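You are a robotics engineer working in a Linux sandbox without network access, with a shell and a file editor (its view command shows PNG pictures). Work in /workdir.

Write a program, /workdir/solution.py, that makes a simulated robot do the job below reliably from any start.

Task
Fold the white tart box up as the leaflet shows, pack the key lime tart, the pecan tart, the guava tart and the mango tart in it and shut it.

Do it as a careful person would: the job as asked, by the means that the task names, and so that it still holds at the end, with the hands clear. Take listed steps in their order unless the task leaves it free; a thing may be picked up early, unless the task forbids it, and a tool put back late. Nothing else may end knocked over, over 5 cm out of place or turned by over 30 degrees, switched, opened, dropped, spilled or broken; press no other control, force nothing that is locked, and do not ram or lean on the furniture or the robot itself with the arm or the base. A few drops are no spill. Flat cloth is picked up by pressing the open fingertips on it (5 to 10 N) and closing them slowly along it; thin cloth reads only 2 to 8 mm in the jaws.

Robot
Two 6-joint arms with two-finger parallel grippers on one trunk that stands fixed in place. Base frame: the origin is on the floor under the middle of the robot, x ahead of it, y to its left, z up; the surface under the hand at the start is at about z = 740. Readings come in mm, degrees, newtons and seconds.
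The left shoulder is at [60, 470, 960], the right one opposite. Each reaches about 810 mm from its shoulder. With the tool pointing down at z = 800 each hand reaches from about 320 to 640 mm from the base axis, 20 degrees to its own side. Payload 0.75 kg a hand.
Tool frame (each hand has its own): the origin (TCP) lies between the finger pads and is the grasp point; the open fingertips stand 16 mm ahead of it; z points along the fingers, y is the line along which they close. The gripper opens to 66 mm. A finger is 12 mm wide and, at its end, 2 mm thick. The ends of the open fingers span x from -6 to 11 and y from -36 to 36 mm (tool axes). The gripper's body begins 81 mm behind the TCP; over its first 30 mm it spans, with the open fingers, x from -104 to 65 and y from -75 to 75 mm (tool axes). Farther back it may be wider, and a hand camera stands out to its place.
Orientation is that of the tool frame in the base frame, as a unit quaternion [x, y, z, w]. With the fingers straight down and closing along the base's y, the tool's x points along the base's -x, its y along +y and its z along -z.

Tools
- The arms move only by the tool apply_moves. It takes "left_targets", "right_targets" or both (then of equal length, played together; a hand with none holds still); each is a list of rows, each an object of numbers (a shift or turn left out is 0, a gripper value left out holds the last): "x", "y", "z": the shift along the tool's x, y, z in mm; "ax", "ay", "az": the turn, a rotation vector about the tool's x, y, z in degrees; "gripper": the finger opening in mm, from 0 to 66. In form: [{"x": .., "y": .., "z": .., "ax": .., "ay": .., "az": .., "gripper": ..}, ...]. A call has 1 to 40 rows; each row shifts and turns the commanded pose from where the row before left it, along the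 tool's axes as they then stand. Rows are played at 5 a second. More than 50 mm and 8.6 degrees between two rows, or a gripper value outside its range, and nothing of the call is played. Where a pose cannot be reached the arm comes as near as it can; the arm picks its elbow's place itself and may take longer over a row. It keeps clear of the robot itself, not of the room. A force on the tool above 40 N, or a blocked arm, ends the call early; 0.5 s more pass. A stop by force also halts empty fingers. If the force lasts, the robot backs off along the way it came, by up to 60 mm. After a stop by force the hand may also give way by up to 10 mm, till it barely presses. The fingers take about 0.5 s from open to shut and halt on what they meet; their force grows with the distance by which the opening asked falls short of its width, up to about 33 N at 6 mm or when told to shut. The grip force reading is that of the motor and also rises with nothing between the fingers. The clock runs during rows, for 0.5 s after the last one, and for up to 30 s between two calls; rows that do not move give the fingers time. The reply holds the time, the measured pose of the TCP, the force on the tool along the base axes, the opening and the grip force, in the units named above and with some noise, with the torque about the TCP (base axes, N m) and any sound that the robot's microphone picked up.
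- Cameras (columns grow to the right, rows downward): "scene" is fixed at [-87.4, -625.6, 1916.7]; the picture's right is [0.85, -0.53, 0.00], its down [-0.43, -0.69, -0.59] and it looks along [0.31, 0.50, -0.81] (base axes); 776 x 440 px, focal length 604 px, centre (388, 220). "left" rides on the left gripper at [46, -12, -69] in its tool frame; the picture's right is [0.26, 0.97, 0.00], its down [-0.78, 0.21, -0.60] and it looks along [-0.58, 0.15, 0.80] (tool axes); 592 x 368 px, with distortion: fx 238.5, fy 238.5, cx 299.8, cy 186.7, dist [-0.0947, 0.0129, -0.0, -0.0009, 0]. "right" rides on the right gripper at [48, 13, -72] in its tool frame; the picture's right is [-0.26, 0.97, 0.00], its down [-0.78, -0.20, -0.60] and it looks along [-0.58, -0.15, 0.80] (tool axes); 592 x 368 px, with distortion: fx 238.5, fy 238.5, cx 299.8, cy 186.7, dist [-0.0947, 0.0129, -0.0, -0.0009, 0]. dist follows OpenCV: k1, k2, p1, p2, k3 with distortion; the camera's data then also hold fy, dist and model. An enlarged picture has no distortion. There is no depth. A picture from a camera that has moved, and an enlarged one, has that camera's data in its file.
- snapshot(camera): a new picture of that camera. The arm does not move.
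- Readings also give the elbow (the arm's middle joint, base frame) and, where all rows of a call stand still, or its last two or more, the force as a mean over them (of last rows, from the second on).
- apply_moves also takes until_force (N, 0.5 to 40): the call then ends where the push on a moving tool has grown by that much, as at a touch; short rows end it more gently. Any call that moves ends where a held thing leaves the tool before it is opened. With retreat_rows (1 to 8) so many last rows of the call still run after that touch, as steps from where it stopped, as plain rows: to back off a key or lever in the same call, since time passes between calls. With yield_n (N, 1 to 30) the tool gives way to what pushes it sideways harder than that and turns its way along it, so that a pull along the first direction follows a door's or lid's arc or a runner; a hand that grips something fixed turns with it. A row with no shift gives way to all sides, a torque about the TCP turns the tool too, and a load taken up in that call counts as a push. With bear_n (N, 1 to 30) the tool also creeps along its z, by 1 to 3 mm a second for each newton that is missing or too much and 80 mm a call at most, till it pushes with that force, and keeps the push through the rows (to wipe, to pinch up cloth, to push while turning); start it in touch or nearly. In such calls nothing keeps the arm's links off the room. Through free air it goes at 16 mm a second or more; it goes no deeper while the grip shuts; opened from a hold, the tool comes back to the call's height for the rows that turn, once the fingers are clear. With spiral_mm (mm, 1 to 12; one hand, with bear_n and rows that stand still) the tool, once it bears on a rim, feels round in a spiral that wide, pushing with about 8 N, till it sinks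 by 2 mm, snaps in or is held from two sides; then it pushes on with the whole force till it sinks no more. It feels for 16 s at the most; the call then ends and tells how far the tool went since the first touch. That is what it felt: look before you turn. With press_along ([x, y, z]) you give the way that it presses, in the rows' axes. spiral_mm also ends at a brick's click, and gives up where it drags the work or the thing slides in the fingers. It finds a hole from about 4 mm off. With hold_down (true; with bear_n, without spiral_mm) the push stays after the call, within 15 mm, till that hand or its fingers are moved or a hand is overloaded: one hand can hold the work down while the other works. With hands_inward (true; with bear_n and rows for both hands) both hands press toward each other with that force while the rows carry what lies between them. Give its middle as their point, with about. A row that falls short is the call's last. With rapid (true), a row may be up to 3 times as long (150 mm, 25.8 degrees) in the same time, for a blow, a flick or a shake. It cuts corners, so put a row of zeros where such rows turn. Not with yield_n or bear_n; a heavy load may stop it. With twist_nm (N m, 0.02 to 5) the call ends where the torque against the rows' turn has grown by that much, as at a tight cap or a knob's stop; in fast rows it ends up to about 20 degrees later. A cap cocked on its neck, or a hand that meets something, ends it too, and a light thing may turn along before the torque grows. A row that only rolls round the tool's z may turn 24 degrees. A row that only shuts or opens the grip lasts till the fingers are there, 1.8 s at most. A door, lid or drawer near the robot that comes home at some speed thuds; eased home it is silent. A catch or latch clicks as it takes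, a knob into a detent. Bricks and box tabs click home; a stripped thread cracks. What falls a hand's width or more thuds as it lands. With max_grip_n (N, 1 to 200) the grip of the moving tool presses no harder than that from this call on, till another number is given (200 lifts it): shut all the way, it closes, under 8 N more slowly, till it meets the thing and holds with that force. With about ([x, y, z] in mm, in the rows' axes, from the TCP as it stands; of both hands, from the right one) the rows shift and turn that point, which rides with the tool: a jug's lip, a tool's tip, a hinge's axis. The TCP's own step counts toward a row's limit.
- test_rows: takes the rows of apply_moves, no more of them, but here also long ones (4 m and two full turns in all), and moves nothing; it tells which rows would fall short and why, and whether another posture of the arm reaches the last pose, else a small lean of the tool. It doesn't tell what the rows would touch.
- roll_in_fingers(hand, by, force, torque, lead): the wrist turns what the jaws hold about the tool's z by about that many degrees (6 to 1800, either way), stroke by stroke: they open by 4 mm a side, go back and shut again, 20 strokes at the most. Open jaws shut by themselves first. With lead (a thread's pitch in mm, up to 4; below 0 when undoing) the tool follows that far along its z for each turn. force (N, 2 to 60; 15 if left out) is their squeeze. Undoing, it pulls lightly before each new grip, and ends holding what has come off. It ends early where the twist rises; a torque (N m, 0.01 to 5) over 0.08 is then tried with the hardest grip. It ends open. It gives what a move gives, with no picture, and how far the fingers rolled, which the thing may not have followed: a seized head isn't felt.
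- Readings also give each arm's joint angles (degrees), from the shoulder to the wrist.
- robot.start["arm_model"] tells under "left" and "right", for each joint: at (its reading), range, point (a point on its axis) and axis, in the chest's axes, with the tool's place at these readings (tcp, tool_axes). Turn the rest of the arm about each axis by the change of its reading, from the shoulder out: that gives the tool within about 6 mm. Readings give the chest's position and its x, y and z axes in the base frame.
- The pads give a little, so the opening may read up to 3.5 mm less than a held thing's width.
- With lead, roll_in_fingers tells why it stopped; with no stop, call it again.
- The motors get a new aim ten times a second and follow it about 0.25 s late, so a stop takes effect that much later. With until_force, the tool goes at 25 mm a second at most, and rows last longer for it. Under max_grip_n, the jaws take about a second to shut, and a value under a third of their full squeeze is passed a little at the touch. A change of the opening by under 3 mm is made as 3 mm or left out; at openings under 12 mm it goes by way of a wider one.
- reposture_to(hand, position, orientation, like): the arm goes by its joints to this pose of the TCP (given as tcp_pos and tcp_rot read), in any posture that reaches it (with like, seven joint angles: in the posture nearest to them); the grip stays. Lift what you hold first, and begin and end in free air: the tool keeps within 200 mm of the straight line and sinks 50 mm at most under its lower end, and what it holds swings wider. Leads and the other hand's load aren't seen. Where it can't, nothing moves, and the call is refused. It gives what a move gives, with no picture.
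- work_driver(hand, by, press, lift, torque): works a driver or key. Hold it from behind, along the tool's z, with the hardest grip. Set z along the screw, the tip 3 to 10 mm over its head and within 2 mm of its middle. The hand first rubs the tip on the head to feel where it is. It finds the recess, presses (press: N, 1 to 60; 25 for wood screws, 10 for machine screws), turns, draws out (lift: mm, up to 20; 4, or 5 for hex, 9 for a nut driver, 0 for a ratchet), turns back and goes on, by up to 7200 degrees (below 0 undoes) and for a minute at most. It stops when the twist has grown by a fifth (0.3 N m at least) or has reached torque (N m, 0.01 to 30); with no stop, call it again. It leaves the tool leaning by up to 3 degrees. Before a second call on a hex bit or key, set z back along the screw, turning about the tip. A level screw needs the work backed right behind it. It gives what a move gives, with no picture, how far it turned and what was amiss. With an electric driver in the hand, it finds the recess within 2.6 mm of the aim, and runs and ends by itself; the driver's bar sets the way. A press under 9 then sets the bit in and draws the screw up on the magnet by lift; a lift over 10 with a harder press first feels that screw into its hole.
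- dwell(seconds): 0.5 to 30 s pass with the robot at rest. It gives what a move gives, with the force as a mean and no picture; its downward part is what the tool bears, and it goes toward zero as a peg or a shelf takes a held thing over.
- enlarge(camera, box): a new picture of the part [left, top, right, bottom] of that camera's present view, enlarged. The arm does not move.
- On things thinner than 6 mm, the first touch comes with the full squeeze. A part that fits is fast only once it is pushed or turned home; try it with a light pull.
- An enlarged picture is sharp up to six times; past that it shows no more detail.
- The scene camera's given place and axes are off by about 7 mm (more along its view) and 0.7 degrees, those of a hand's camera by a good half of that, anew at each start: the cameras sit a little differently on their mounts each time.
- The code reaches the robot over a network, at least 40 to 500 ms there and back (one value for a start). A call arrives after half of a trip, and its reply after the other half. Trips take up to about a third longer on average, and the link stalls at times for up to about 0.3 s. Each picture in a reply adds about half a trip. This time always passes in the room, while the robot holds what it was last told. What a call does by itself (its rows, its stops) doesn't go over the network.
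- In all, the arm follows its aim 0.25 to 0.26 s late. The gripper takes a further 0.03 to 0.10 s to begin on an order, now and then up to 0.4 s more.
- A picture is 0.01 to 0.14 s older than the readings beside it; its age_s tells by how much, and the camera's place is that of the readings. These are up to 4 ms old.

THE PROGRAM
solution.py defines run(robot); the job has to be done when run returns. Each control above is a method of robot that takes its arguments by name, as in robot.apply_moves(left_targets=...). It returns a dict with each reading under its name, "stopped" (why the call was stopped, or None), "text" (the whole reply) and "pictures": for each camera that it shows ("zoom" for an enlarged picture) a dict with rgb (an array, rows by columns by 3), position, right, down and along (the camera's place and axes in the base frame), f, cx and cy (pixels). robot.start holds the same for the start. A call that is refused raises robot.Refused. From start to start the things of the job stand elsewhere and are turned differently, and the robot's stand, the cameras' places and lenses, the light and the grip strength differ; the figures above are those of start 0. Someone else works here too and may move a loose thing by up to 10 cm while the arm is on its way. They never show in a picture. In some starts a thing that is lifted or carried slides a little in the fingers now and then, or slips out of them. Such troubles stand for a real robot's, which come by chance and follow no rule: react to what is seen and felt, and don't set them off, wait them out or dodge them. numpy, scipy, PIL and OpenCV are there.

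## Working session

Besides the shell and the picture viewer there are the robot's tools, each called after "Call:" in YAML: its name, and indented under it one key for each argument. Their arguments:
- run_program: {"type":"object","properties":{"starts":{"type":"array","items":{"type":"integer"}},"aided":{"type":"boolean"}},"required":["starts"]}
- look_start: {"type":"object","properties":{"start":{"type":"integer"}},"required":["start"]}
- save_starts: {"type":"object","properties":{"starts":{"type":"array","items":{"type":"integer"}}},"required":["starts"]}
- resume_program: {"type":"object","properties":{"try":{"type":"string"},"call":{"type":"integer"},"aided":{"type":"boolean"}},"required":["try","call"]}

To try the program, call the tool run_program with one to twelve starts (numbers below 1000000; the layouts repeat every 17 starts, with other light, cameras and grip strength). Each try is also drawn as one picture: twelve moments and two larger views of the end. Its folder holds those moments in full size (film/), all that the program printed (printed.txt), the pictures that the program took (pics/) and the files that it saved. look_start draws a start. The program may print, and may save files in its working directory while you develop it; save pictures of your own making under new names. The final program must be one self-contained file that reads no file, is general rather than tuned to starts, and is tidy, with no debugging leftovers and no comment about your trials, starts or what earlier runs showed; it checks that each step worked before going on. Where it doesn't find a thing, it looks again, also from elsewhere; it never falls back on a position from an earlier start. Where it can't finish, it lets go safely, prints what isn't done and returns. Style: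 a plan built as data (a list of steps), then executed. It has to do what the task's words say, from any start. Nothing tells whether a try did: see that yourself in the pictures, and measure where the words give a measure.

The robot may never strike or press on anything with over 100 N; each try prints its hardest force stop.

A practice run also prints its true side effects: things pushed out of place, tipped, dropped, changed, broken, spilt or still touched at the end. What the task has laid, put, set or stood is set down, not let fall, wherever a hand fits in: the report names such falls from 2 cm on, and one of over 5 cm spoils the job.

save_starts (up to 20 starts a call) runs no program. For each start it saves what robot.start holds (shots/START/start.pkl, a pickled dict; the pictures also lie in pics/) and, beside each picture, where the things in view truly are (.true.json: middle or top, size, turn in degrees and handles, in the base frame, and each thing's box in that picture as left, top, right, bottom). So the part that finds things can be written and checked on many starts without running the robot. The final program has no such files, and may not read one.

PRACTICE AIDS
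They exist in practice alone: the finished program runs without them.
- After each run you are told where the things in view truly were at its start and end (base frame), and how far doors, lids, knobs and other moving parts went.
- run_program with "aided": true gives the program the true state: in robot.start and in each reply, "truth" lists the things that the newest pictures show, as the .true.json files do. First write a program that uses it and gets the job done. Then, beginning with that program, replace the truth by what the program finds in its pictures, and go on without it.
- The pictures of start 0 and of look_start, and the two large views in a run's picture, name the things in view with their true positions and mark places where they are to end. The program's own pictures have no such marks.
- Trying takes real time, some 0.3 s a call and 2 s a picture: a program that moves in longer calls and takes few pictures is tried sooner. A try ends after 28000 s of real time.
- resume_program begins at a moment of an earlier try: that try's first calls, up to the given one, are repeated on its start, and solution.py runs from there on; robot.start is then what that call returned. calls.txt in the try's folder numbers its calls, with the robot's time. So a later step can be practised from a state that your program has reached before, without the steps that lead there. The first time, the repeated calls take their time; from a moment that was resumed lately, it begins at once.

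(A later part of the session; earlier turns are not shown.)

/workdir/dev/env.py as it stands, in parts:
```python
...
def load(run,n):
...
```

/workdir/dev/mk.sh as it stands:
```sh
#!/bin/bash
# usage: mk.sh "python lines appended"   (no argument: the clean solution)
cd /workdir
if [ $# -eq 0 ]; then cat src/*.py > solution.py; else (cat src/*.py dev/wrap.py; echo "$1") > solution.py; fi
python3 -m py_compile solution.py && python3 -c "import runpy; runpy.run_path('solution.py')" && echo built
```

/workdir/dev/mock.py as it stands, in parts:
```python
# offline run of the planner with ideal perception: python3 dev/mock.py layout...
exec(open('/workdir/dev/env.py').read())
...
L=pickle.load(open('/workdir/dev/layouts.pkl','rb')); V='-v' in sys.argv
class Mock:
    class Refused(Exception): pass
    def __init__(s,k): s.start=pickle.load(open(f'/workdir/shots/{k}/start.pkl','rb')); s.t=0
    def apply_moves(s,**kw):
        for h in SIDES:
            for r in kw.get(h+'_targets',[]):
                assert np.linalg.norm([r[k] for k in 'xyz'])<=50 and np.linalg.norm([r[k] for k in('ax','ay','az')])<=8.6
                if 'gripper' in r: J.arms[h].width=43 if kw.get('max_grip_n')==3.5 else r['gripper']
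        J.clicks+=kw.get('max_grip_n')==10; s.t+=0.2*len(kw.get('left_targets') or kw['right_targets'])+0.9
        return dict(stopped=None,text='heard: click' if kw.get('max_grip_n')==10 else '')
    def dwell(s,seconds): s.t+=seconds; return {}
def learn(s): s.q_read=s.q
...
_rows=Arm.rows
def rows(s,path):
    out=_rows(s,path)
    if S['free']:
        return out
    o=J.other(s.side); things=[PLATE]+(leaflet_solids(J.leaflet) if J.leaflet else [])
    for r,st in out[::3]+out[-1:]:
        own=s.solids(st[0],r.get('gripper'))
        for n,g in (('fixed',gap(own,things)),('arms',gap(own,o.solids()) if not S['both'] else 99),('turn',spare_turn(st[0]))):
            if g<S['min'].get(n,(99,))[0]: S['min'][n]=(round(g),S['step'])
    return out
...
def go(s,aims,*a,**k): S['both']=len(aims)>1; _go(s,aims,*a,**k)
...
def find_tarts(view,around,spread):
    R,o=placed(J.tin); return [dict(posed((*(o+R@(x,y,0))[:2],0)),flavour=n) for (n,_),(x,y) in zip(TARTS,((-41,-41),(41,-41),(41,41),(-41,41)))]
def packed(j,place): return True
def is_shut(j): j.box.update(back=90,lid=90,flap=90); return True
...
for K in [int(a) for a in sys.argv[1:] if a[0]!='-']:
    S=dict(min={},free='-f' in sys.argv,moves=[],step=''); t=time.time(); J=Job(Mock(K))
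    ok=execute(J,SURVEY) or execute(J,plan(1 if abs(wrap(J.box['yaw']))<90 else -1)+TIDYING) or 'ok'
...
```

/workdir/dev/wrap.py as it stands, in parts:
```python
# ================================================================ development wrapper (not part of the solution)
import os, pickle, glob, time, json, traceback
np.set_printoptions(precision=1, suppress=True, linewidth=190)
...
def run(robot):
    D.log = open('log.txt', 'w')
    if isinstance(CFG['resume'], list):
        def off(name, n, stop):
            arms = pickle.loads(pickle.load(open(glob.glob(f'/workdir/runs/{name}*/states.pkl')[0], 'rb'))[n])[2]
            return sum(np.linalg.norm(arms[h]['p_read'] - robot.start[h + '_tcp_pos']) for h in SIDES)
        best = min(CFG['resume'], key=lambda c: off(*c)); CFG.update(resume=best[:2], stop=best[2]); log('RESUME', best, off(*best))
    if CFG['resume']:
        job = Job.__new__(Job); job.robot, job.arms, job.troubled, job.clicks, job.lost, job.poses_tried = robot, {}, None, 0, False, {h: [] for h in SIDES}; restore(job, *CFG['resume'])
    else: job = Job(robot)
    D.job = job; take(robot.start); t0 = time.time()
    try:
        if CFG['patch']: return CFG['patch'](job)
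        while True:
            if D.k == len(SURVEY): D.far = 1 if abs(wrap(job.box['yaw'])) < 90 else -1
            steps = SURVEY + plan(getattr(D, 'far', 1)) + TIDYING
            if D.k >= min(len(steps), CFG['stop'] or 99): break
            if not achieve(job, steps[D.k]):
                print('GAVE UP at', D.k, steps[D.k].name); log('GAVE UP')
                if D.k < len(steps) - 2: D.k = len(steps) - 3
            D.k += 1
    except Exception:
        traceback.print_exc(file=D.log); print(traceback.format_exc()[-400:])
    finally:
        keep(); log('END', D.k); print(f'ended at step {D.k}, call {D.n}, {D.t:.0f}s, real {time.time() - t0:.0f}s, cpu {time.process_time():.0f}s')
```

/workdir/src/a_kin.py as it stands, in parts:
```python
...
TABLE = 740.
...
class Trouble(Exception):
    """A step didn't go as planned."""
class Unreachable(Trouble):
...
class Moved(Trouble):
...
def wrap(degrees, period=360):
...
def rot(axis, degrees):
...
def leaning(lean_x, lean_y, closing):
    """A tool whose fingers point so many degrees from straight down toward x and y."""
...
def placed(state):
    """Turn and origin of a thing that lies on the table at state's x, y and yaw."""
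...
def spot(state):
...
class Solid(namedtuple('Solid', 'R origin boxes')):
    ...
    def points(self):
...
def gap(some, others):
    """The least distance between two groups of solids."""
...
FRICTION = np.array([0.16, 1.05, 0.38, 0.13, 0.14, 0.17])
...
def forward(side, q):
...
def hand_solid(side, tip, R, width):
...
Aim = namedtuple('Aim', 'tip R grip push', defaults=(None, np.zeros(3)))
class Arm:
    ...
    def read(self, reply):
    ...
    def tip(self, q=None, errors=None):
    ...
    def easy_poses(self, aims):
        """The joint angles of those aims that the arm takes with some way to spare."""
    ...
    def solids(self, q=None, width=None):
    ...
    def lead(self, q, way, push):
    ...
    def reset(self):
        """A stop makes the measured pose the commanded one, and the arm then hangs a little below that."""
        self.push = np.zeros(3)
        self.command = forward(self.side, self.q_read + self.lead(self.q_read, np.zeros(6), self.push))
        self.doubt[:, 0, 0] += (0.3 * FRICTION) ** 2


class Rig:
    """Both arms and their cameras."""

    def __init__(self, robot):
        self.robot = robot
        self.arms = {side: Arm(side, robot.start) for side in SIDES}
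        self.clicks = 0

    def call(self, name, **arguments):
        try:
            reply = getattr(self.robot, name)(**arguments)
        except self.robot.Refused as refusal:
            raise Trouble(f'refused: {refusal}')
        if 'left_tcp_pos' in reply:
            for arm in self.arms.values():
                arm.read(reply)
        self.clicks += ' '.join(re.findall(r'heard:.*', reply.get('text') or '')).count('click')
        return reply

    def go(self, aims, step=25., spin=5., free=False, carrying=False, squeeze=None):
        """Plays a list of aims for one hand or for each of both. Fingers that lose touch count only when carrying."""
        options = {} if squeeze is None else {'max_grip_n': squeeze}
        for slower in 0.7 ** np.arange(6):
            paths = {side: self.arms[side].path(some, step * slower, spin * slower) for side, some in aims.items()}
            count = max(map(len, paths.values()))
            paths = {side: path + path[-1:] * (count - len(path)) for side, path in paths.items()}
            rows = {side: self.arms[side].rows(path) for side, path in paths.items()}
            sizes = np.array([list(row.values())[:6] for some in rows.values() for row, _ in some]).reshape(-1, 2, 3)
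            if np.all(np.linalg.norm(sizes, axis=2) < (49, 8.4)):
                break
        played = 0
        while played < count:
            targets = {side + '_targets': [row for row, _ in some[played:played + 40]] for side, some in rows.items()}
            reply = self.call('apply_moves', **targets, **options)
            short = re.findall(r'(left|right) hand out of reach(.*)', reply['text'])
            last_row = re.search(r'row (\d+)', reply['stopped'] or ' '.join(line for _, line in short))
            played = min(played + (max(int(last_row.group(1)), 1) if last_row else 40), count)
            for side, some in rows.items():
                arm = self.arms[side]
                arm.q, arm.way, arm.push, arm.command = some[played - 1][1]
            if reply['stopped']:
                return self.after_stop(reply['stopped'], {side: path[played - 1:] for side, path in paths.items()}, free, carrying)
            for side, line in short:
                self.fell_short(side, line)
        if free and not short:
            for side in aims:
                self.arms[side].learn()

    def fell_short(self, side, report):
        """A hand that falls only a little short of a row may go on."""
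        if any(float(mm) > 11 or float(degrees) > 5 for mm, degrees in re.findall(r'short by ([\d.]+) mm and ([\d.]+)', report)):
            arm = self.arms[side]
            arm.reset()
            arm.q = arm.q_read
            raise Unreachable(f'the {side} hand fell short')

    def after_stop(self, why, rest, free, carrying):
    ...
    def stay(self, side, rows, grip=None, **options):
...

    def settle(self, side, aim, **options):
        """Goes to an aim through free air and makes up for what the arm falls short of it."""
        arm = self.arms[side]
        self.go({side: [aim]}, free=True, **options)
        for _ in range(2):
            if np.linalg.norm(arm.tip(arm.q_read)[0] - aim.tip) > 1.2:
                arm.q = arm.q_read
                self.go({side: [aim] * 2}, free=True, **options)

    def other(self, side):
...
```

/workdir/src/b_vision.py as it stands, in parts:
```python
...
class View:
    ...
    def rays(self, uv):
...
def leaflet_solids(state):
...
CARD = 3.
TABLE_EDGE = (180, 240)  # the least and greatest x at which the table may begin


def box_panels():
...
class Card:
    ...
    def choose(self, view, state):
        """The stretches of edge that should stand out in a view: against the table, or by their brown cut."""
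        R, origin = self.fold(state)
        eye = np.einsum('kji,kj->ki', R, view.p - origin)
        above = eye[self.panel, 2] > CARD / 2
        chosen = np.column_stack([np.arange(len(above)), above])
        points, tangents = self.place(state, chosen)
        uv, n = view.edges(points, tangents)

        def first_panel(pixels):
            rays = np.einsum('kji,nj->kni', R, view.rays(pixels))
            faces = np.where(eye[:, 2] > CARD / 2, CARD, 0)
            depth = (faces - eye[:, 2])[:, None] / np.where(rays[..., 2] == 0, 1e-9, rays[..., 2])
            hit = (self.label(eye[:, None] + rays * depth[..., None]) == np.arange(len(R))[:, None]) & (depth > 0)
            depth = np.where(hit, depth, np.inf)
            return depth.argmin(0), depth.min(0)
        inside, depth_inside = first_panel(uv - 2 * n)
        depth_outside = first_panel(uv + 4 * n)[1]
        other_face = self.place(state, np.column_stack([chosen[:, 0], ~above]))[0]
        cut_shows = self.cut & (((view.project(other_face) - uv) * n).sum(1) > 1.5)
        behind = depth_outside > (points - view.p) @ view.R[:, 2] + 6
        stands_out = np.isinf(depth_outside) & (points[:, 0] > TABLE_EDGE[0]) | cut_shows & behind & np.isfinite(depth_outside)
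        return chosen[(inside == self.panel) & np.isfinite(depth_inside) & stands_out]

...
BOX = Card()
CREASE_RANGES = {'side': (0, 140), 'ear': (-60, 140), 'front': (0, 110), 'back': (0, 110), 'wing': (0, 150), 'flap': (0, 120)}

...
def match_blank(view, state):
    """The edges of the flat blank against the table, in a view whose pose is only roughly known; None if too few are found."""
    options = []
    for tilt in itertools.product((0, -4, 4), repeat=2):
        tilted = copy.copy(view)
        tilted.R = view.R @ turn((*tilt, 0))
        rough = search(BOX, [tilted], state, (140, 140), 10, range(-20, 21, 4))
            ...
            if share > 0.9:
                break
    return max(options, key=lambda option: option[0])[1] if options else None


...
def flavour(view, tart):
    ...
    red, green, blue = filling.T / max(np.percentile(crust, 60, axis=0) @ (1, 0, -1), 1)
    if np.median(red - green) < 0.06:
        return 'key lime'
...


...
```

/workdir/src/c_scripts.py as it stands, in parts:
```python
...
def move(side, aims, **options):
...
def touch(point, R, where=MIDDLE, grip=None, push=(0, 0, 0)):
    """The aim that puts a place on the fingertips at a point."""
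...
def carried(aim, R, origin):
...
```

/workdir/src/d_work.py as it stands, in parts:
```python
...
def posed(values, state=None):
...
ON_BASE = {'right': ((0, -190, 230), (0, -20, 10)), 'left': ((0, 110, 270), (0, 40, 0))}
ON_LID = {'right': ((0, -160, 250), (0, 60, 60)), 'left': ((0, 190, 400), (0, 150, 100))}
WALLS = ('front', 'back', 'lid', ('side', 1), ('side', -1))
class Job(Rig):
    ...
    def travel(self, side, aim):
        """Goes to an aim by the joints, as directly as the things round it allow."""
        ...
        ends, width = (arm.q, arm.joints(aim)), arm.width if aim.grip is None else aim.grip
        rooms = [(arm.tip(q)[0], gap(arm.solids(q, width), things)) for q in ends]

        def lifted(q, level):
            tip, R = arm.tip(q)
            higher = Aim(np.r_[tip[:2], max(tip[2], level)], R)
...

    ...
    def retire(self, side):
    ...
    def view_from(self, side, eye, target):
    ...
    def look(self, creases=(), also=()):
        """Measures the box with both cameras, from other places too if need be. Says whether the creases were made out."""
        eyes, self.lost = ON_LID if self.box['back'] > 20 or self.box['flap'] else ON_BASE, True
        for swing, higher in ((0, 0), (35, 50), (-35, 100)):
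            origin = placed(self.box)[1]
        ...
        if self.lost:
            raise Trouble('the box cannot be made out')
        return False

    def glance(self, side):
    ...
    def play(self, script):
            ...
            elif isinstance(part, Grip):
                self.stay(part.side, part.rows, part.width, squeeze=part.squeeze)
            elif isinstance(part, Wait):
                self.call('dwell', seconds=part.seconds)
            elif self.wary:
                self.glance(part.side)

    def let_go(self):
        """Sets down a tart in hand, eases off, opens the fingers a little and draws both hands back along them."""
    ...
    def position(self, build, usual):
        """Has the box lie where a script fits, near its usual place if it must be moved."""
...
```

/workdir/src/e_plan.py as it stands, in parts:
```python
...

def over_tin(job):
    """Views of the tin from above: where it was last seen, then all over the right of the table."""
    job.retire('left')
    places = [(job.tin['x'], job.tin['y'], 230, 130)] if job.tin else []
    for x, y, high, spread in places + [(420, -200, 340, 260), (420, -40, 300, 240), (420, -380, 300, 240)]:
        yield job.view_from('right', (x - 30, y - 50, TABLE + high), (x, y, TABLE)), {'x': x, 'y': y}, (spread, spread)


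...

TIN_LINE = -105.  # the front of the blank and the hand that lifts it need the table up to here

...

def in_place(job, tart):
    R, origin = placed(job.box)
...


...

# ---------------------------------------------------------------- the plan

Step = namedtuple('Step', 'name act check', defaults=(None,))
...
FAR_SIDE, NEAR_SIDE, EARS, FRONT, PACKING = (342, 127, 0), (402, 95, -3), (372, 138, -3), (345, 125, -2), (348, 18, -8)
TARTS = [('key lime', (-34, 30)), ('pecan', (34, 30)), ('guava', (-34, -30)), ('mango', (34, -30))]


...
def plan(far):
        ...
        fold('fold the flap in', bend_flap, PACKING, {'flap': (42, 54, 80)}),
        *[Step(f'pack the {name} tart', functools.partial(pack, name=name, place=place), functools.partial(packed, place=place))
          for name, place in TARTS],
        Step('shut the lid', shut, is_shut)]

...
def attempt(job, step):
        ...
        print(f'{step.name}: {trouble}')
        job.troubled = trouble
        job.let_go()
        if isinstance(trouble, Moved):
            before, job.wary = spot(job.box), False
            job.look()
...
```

```bash
cd /workdir && cat > /tmp/t25.py <<'EOF'
import pickle,numpy as np
S=pickle.load(open('/tmp/flav.pkl','rb')); np.set_printoptions(precision=2,suppress=True)
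for k,v in S.items():
    F=[]
    for run,n,f,c in v:
        cr=np.percentile(c,60,axis=0); s=max(cr[0]-cr[2],1); r,g,b=f.T/s
        F.append([np.median(r-g),np.percentile(g-b,25),np.percentile(g-b,85),np.median(r-g)/((cr[0]-cr[1])/s), np.median((r-g)/np.maximum(r-b,.05)), np.median((r-g)/np.maximum(r-b,.05))-(cr[0]-cr[1])/s])
    print(k); print(np.percentile(F,[0,3,50,97,100],axis=0).T)
EOF
python3 /tmp/t25.py
```

```text
key lime tart
[[-0.4  -0.38 -0.16  0.09  0.12]
 [ 0.33  0.39  0.67  0.97  1.03]
 [ 0.42  0.44  0.78  1.07  1.32]
 [-1.44 -1.07 -0.51  0.21  0.31]
 [-0.85 -0.72 -0.28  0.12  0.19]
 [-1.19 -1.06 -0.62 -0.28 -0.24]]
pecan tart
[[ 0.25  0.27  0.34  0.49  2.86]
 [ 0.05  0.07  0.12  0.17  0.48]
 [ 0.09  0.15  0.21  0.33  3.45]
 [ 0.63  0.7   0.89  1.39 40.  ]
 [ 0.53  0.63  0.7   0.75  0.79]
 [ 0.15  0.23  0.31  0.42  0.48]]
guava tart
[[ 0.34  0.36  0.55  0.74  0.85]
 [-0.03  0.    0.06  0.17  0.19]
 [ 0.48  0.51  0.6   0.66  0.68]
 [ 0.96  1.03  1.42  1.91  2.5 ]
 [ 0.45  0.52  0.63  0.74  0.77]
 [ 0.13  0.16  0.24  0.36  0.37]]
mango tart
[[ 0.4   0.4   0.64  0.78  0.82]
 [ 0.49  0.53  0.76  1.08  1.15]
 [ 0.63  0.67  0.88  1.14  1.22]
 [ 0.88  1.03  1.75  2.2   2.41]
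 [ 0.36  0.36  0.43  0.5   0.51]
 [-0.08 -0.02  0.06  0.13  0.16]]
```

```bash
cd /workdir && cp -r src /tmp/src_ctx11 && grep -ohE 'w=[0-9]\.[0-9] ' runs/075*/log.txt | sort | uniq -c | awk '{printf "%s:%s ", $2, $1}'; echo; python3 - <<'EOF'
def sub(p,*pairs):
    s=open(p).read()
    for a,b in pairs:
        assert s.count(a)==1,(p,a,s.count(a))
        s=s.replace(a,b)
    open(p,'w').write(s)

sub('src/a_kin.py',
('''        self.doubt[:, 0, 0] += (0.3 * FRICTION) ** 2


class Rig''','''        self.doubt[:, 0, 0] += (0.3 * FRICTION) ** 2

    def take_up(self):
        """Goes on from where the arm has got to, when that is not where it was sent."""
        self.q, self.push = self.q_read, np.zeros(3)
        self.command = forward(self.side, self.q + self.lead(self.q, self.way, self.push))
        self.doubt[:, 0, 0] += (0.3 * FRICTION) ** 2


class Rig'''),
('''        except self.robot.Refused as refusal:
            raise''','''        except self.robot.Refused as refusal:
            for arm in self.arms.values():
                arm.take_up()
            raise'''),
('''        played = 0
        while''','''        played, shortfall = 0, {side: np.zeros(2) for side in aims}
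        while'''),
('''            for side, line in short:
                self.fell_short(side, line)
        if free and not short:
            for side in aims:
                self.arms[side].learn()

    def fell_short(self, side, report):
        """A hand that falls only a little short of a row may go on."""
        if any(float(mm) > 11 or float(degrees) > 5 for mm, degrees in re.findall(r'short by ([\\d.]+) mm and ([\\d.]+)', report)):
            arm = self.arms[side]
            arm.reset()
            arm.q = arm.q_read
            raise Unreachable(f'the {side} hand fell short')
''','''            for side, line in short:
                shortfall[side] += np.array(re.findall(r'short by ([\\d.]+) mm and ([\\d.]+)', line) or [(8, 0)], float).max(0)
                if np.any(shortfall[side] > (18, 8)):
                    self.arms[side].take_up()
                    raise Unreachable(f'the {side} hand fell short')
        for side in aims if free else ():
            if shortfall[side].any():
                self.arms[side].take_up()
            else:
                self.arms[side].learn()
'''),
('''    def settle(self, side, aim, **options):''','''    def settle(self, side, aim, within=1.2, **options):'''),
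('''aim.tip) > 1.2:''','''aim.tip) > within:'''),
)

sub('src/b_vision.py',
('''TABLE_EDGE = (180, 240)  # the least and greatest x at which the table may begin
''','''TABLE_EDGE = (180, 240)  # the least and greatest x at which the table may begin
TABLE_END = 700.  # it reaches at least this far to the left
'''),
('''        stands_out = np.isinf(depth_outside) & (points[:, 0] > TABLE_EDGE[0]) | cut_shows & behind & np.isfinite(depth_outside)
''','''        rays = points - view.p
        over_table = (points[:, 0] > TABLE_EDGE[0]) & (rays[:, 1] * (view.p[2] - TABLE) < (view.p[1] - TABLE_END) * rays[:, 2])
        stands_out = np.where(np.isinf(depth_outside), over_table, cut_shows & behind)
'''),
("""{'side': (0, 140), 'ear': (-60, 140), 'front': (0, 110), 'back': (0, 110), 'wing': (0, 150), 'flap': (0, 120)}""",
 """{'side': (0, 104), 'ear': (-60, 100), 'front': (0, 100), 'back': (0, 92), 'wing': (0, 112), 'flap': (0, 72)}"""),
("np.median(red - green) < 0.06","np.median(red - green) < 0.19"),
('''    return max(options, key=lambda option: option[0])[1] if options else None''','''    view.maps.clear()
    return max(options, key=lambda option: option[0])[1] if options else None'''),
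)

sub('src/d_work.py',
('''        rooms = [(arm.tip(q)[0], gap(arm.solids(q, width), things)) for q in ends]
''','''        rooms = [(arm.tip(q)[0], gap(arm.solids(q, width), things)) for q in ends]
        if gap(arm.solids(ends[1], width), self.other(side).solids()) < 5:
            raise Unreachable('the other arm is in the way')
'''),
('''            arm.reset()
            self.settle(side, aim)''','''            arm.take_up()
            self.settle(side, aim)'''),
('''                self.stay(part.side, part.rows, part.width, squeeze=part.squeeze)
''','''                self.stay(part.side, part.rows, part.width, squeeze=part.squeeze)
                if self.arms[part.side].width < 0.6:
                    raise Trouble('the fingers shut on nothing')
'''),
('''from other places too if need be. Says whether the creases were made out."""''',
 '''from other places too if need be. Says whether the creases were made out.

        An ear, wing or flap stands out plainly unless it is folded in, so one that shows nowhere is where it is thought to be."""'''),
('''            raise Trouble('the box cannot be made out')
        return False''','''            raise Trouble('the box cannot be made out')
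        return not set(unseen) & set(creases) & set(WALLS)'''),
)

s=open('src/e_plan.py').read()
old=s[s.index('def in_place(job, tart):'):s.index('# ---------------------------------------------------------------- the plan')]
new='''def on_floor(job, tart):
    """Where a tart lies, in the box's axes."""
    R, origin = placed(job.box)
    return ((placed(tart)[1] - origin) @ R)[:2]


def lies_at(job, tart, places):
    return any(np.linalg.norm(on_floor(job, tart) - place) < 16 for place in places)


def find_tart(job, name, filled):
    """The tart of a flavour, and those round it. All four go in, so if none seems to have that flavour, another will do."""
    found = []
    for view, around, spread in over_tin(job, (*spot(job.box), 250, 90)):
        tarts = find_tarts(view, around, spread)
        found += [(tart, [other for other in tarts if other is not tart]) for tart in tarts if not lies_at(job, tart, filled)]
        for tart, others in found:
            if tart['flavour'] == name:
                return tart, others
    if not found:
        raise Trouble(f'the {name} tart is not to be seen')
    return found[0]


def tart_grip(point, height, grip=None):
    """In the box's axes: the hold on a tart whose foot is at a height over a point."""
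    return touch(np.add(point, (0, 0, height + 17)), leaning(0, 14, -X), (2, 0, -10), grip)


def over_tart(tart, yaw, height, grip=None):
    return carried(tart_grip((0, 0, 4), height, grip), rot(Z, yaw), placed(tart)[1])


def roomiest_yaw(job, tart, others, width):
    """The turn of the hand that leaves its open fingers the most room between the other tarts and the box."""
    arm, things = job.arms['right'], BOX.solids(job.box) + leaflet_solids(job.leaflet)

    def merit(turned):
        aim = over_tart(tart, job.box['yaw'] + turned, 0)
        hand = hand_solid('right', aim.tip, aim.R, width)
        low = hand.points()[hand.points()[:, 2] < TABLE + 28, :2]
        rooms = [np.linalg.norm(low - spot(other), axis=1).min() - 25 for other in others]
        reachable = len(arm.easy_poses([aim, over_tart(tart, job.box['yaw'] + turned, 70)])) == 2
        return min(10, gap([hand], things), *rooms) - 0.03 * abs(turned) - 50 * (not reachable)
    return job.box['yaw'] + max(range(-90, 91, 15), key=merit)


def pick_tart(job, name, filled):
    """Closes the fingers gently on a tart, after two closer looks on the way down. Returns the hold, by its height."""
    arm = job.arms['right']
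    tart, others = find_tart(job, name, filled)
    width = 60 if np.abs(on_floor(job, tart)).max() < 90 else 66
    yaw = roomiest_yaw(job, tart, others, width)
    job.travel('right', over_tart(tart, yaw, 70, width))
    for height, slack in ((26, 8), (0, 4)):
        near = [seen for seen in find_tarts(job.view('right'), tart, (12, 12)) if np.linalg.norm(spot(seen) - spot(tart)) < slack]
        if not near:
            raise Trouble(f'the {name} tart has moved')
        if height:
            tart = near[0]
            job.settle('right', over_tart(tart, yaw, height), 2.5)
    job.go({'right': [over_tart(tart, yaw, 0)]}, step=8)
    if arm.tip(arm.q_read)[0][2] - arm.tip()[0][2] > 5:
        raise Trouble('the fingers have met something')
    job.stay('right', 10, 0, squeeze=3.5)
    if not 36 < arm.width < 52:
        raise Trouble(f'no hold on the {name} tart')
    return tart, functools.partial(over_tart, tart, yaw)


def lay_tart(place):
    """The way of a tart over the front wall and down to its place."""
    point = np.r_[place, CARD]
    before = np.array([place[0], -125, CARD])
    return [tart_grip(before, 30), tart_grip(before, 66), tart_grip(point, 66), tart_grip(point, 28), tart_grip(point, 0)]


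def packing(box):
    return [move('right', [aim._replace(grip=58) for place in PLACES for aim in lay_tart(place)])]


def pack(job, k):
    job.position(packing, PACKING)
    tart, at = pick_tart(job, FLAVOURS[k], PLACES[:k])
    *before, above, low, down = [carried(aim, *placed(job.box)) for aim in lay_tart(PLACES[k])]
    way = [at(35), *before] if on_floor(job, tart)[1] < -110 else [at(66)]
    job.held = [at(35), at(0)]
    job.go({'right': way}, step=20, free=True, carrying=True)
    job.held = [*way[::-1], at(0)]
    if job.wary:
        job.glance('right')
    job.go({'right': [above]}, step=20, free=True, carrying=True)
    job.held = [low, down]
    job.settle('right', low, 2.5, carrying=True)
    job.go({'right': [down]}, step=8)
    job.held = None
    job.stay('right', 4, 58)
    job.go({'right': [Aim(down.tip - 85 * down.R[:, 2], down.R)]}, step=15)


def packed(job, k):
    R, origin = placed(job.box)
    goal = origin + R @ np.r_[PLACES[k], 0]
    for eye in ((0, -45, 230), (-PLACES[k][0], -70, 260)):
        view = job.view_from('right', origin + R @ eye, goal)
        if any(lies_at(job, tart, [PLACES[k]]) for tart in find_tarts(view, posed(goal[:2]), (12, 12))):
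            return True
    return False


'''
sub('src/e_plan.py',(old,new),
('''def over_tin(job):
    """Views of the tin from above: where it was last seen, then all over the right of the table."""
    job.retire('left')
    places = [(job.tin['x'], job.tin['y'], 230, 130)] if job.tin else []
    for x, y, high, spread in places + [(420, -200, 340, 260), (420, -40, 300, 240), (420, -380, 300, 240)]:''',
'''def over_tin(job, *more):
    """Views from above: of the tin where it was last seen, then all over the right of the table."""
    job.retire('left')
    places = [(job.tin['x'], job.tin['y'], 230, 130)] if job.tin else []
    for x, y, high, spread in [*places, (420, -200, 340, 260), *more, (420, -40, 300, 240), (420, -380, 300, 240)]:'''),
('''TARTS = [('key lime', (-34, 30)), ('pecan', (34, 30)), ('guava', (-34, -30)), ('mango', (34, -30))]
''',''),
('''TIN_LINE = -105.''','''FLAVOURS = ('key lime', 'pecan', 'guava', 'mango')
PLACES = ((-34, 30), (34, 30), (-34, -30), (34, -30))
TIN_LINE = -105.'''),
('''        *[Step(f'pack the {name} tart', functools.partial(pack, name=name, place=place), functools.partial(packed, place=place))
          for name, place in TARTS],''','''        *[Step(f'pack the {name} tart', functools.partial(pack, k=k), functools.partial(packed, k=k)) for k, name in enumerate(FLAVOURS)],'''),
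('''        job.troubled = trouble
        job.let_go()''','''        job.troubled = trouble
        if isinstance(trouble, Slipped):
            job.held = None
        job.let_go()'''),
)
sub('dev/mock.py',("for (n,_),(x,y) in zip(TARTS,","for n,(x,y) in zip(FLAVOURS,"),("def packed(j,place)","def packed(j,k)"),
("J.arms[h].width=43 if kw.get('max_grip_n')==3.5 else r['gripper']","J.arms[h].width=43 if kw.get('max_grip_n')==3.5 else max(1,r['gripper'])"),
("        return dict(stopped=None","        for a in J.arms.values(): a.q_read=NEXT.get(a.side,a.q_read)\n        return dict(stopped=None"),
("    out=_rows(s,path)\n","    out=_rows(s,path); NEXT[s.side]=out[-1][1][0]\n"),("class Mock:","NEXT={}\nclass Mock:"),("    S=dict(min={}","    NEXT.clear(); S=dict(min={}"))
sub('dev/wrap.py',("cpu {time.process_time():.0f}s')","cpu {time.process_time():.0f}s, {resource.getrusage(0).ru_maxrss // 1024} MB')"),("import os, pickle,","import resource, os, pickle,"))
EOF
python3 dev/mock.py 2 14 10; python3 /tmp/t20.py | head -8
```

```text
w=0.0:423 w=0.2:1 w=1.7:61 w=1.8:121 w=1.9:14 w=2.0:110 w=2.1:52 w=2.2:22 w=2.3:30 w=2.4:5 w=2.5:4 w=2.6:9 w=2.7:7 w=2.8:2 w=2.9:2 w=3.0:2 w=3.1:4 w=3.2:1 w=3.3:1 w=3.5:2 w=4.2:1 w=4.4:2 w=6.9:1 w=7.1:1 w=7.9:1 w=8.0:1 w=8.1:1 w=8.2:7 w=8.4:9 w=8.5:8 w=8.6:24 w=8.8:1 w=8.9:3 w=9.0:5 w=9.1:1 
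2 ok 1058 s sim 20 s cpu 55d55cccc {'turn': (8, 'raise the front wall'), 'fixed': (14, 'crease a wing'), 'arms': (14, 'raise a side')}
14 ok 1194 s sim 25 s cpu 55d55cccccc {'turn': (8, 'crease a wing'), 'fixed': (27, 'raise a side'), 'arms': (14, 'raise a side')}
10 ok 1063 s sim 20 s cpu 55d55cccc {'turn': (8, 'raise the front wall'), 'fixed': (14, 'crease a wing'), 'arms': (14, 'raise a side')}
x=352.9 y=18.1 yaw=-10.3 front=89.2 rim=91.1 inner=90.1 back=42.5 lid=-1.5 flap=54.0 side+=89.4 ear+-=88.4 ear++=91.5 wing+=93.1 side-=86.7 ear--=90.5 ear-+=92.2 wing-=97.9
0.6540404040404041 (np.int64(14), np.float64(0.5384615384615384)) x=353.9 y=19.3 yaw=-10.8 front=88.6 rim=91.1 inner=90.1 back=41.6 lid=-1.4 flap=51.4 side+=89.6 ear+-=88.4 ear++=91.6 wing+=94.1 side-=86.8 ear--=90.5 ear-+=92.1 wing-=97.5
45 [(np.int64(0), np.float64(0.0)), (np.int64(43), np.float64(-4.4))]
54 [(np.int64(0), np.float64(0.0)), (np.int64(36), np.float64(12.3))]
62 [(np.int64(0), np.float64(0.0)), (np.int64(10), np.float64(0.9))]
90 [(np.int64(0), np.float64(0.0)), (np.int64(70), np.float64(7.3))]
120 [(np.int64(0), np.float64(0.0)), (np.int64(36), np.float64(14.3))]
x=348.4 y=16.6 yaw=-10.4 front=89.2 rim=91.3 inner=90.0 back=41.2 lid=-1.4 flap=54.0 side+=89.5 ear+-=88.8 ear++=90.9 wing+=93.4 side-=87.0 ear--=90.9 ear-+=92.3 wing-=95.8
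```

```bash
cd /workdir && cat > /tmp/sub.py <<'EOF'
def sub(p,*pairs):
    s=open(p).read()
    for a,b in pairs:
        assert s.count(a)==1,(p,a,s.count(a))
        s=s.replace(a,b)
    open(p,'w').write(s)
EOF
python3 - <<'EOF'
exec(open('/tmp/sub.py').read())
sub('src/e_plan.py',('''    for height, slack in ((26, 8), (0, 4)):
        near = [seen for seen in find_tarts(job.view('right'), tart, (12, 12)) if np.linalg.norm(spot(seen) - spot(tart)) < slack]
        if not near:
            raise Trouble(f'the {name} tart has moved')
        if height:
            tart = near[0]
            job.settle('right', over_tart(tart, yaw, height), 2.5)
''','''    tart = still_there(job, tart, 10)
    job.settle('right', over_tart(tart, yaw, 26), 2.5)
    if job.wary:
        still_there(job, tart, 4)
'''),
('''def pick_tart(job, name, filled):
    """Closes the fingers gently on a tart, after two closer looks on the way down. Returns the hold, by its height."""
''','''def still_there(job, tart, slack):
    for seen in find_tarts(job.view('right'), tart, (12, 12)):
        if np.linalg.norm(spot(seen) - spot(tart)) < slack:
            return seen
    raise Moved('the tart seems to have moved')


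def pick_tart(job, name, filled):
    """Closes the fingers gently on a tart, after two closer looks on the way down. Returns it, and the hold by its height."""
'''))
sub('src/d_work.py',("'left': ((0, 190, 400), (0, 150, 100))","'left': ((0, 140, 400), (0, 130, 100))"))
EOF
python3 dev/mock.py -v 11 | grep -c "vantage off"; python3 dev/mock.py 11 15; dev/mk.sh "CFG.update()"; rm -rf runs/0[0-5]*; du -sh runs
```

```text
1
11 ok 1140 s sim 28 s cpu 55d55ccccc {'turn': (11, 'crease a wing'), 'fixed': (3, 'raise a side'), 'arms': (14, 'raise a side')}
15 ok 1118 s sim 22 s cpu 55d55cccc {'turn': (8, 'crease a wing'), 'fixed': (13, 'turn the lid to the left'), 'arms': (15, 'fold an ear in')}
built
4.8G	runs
```

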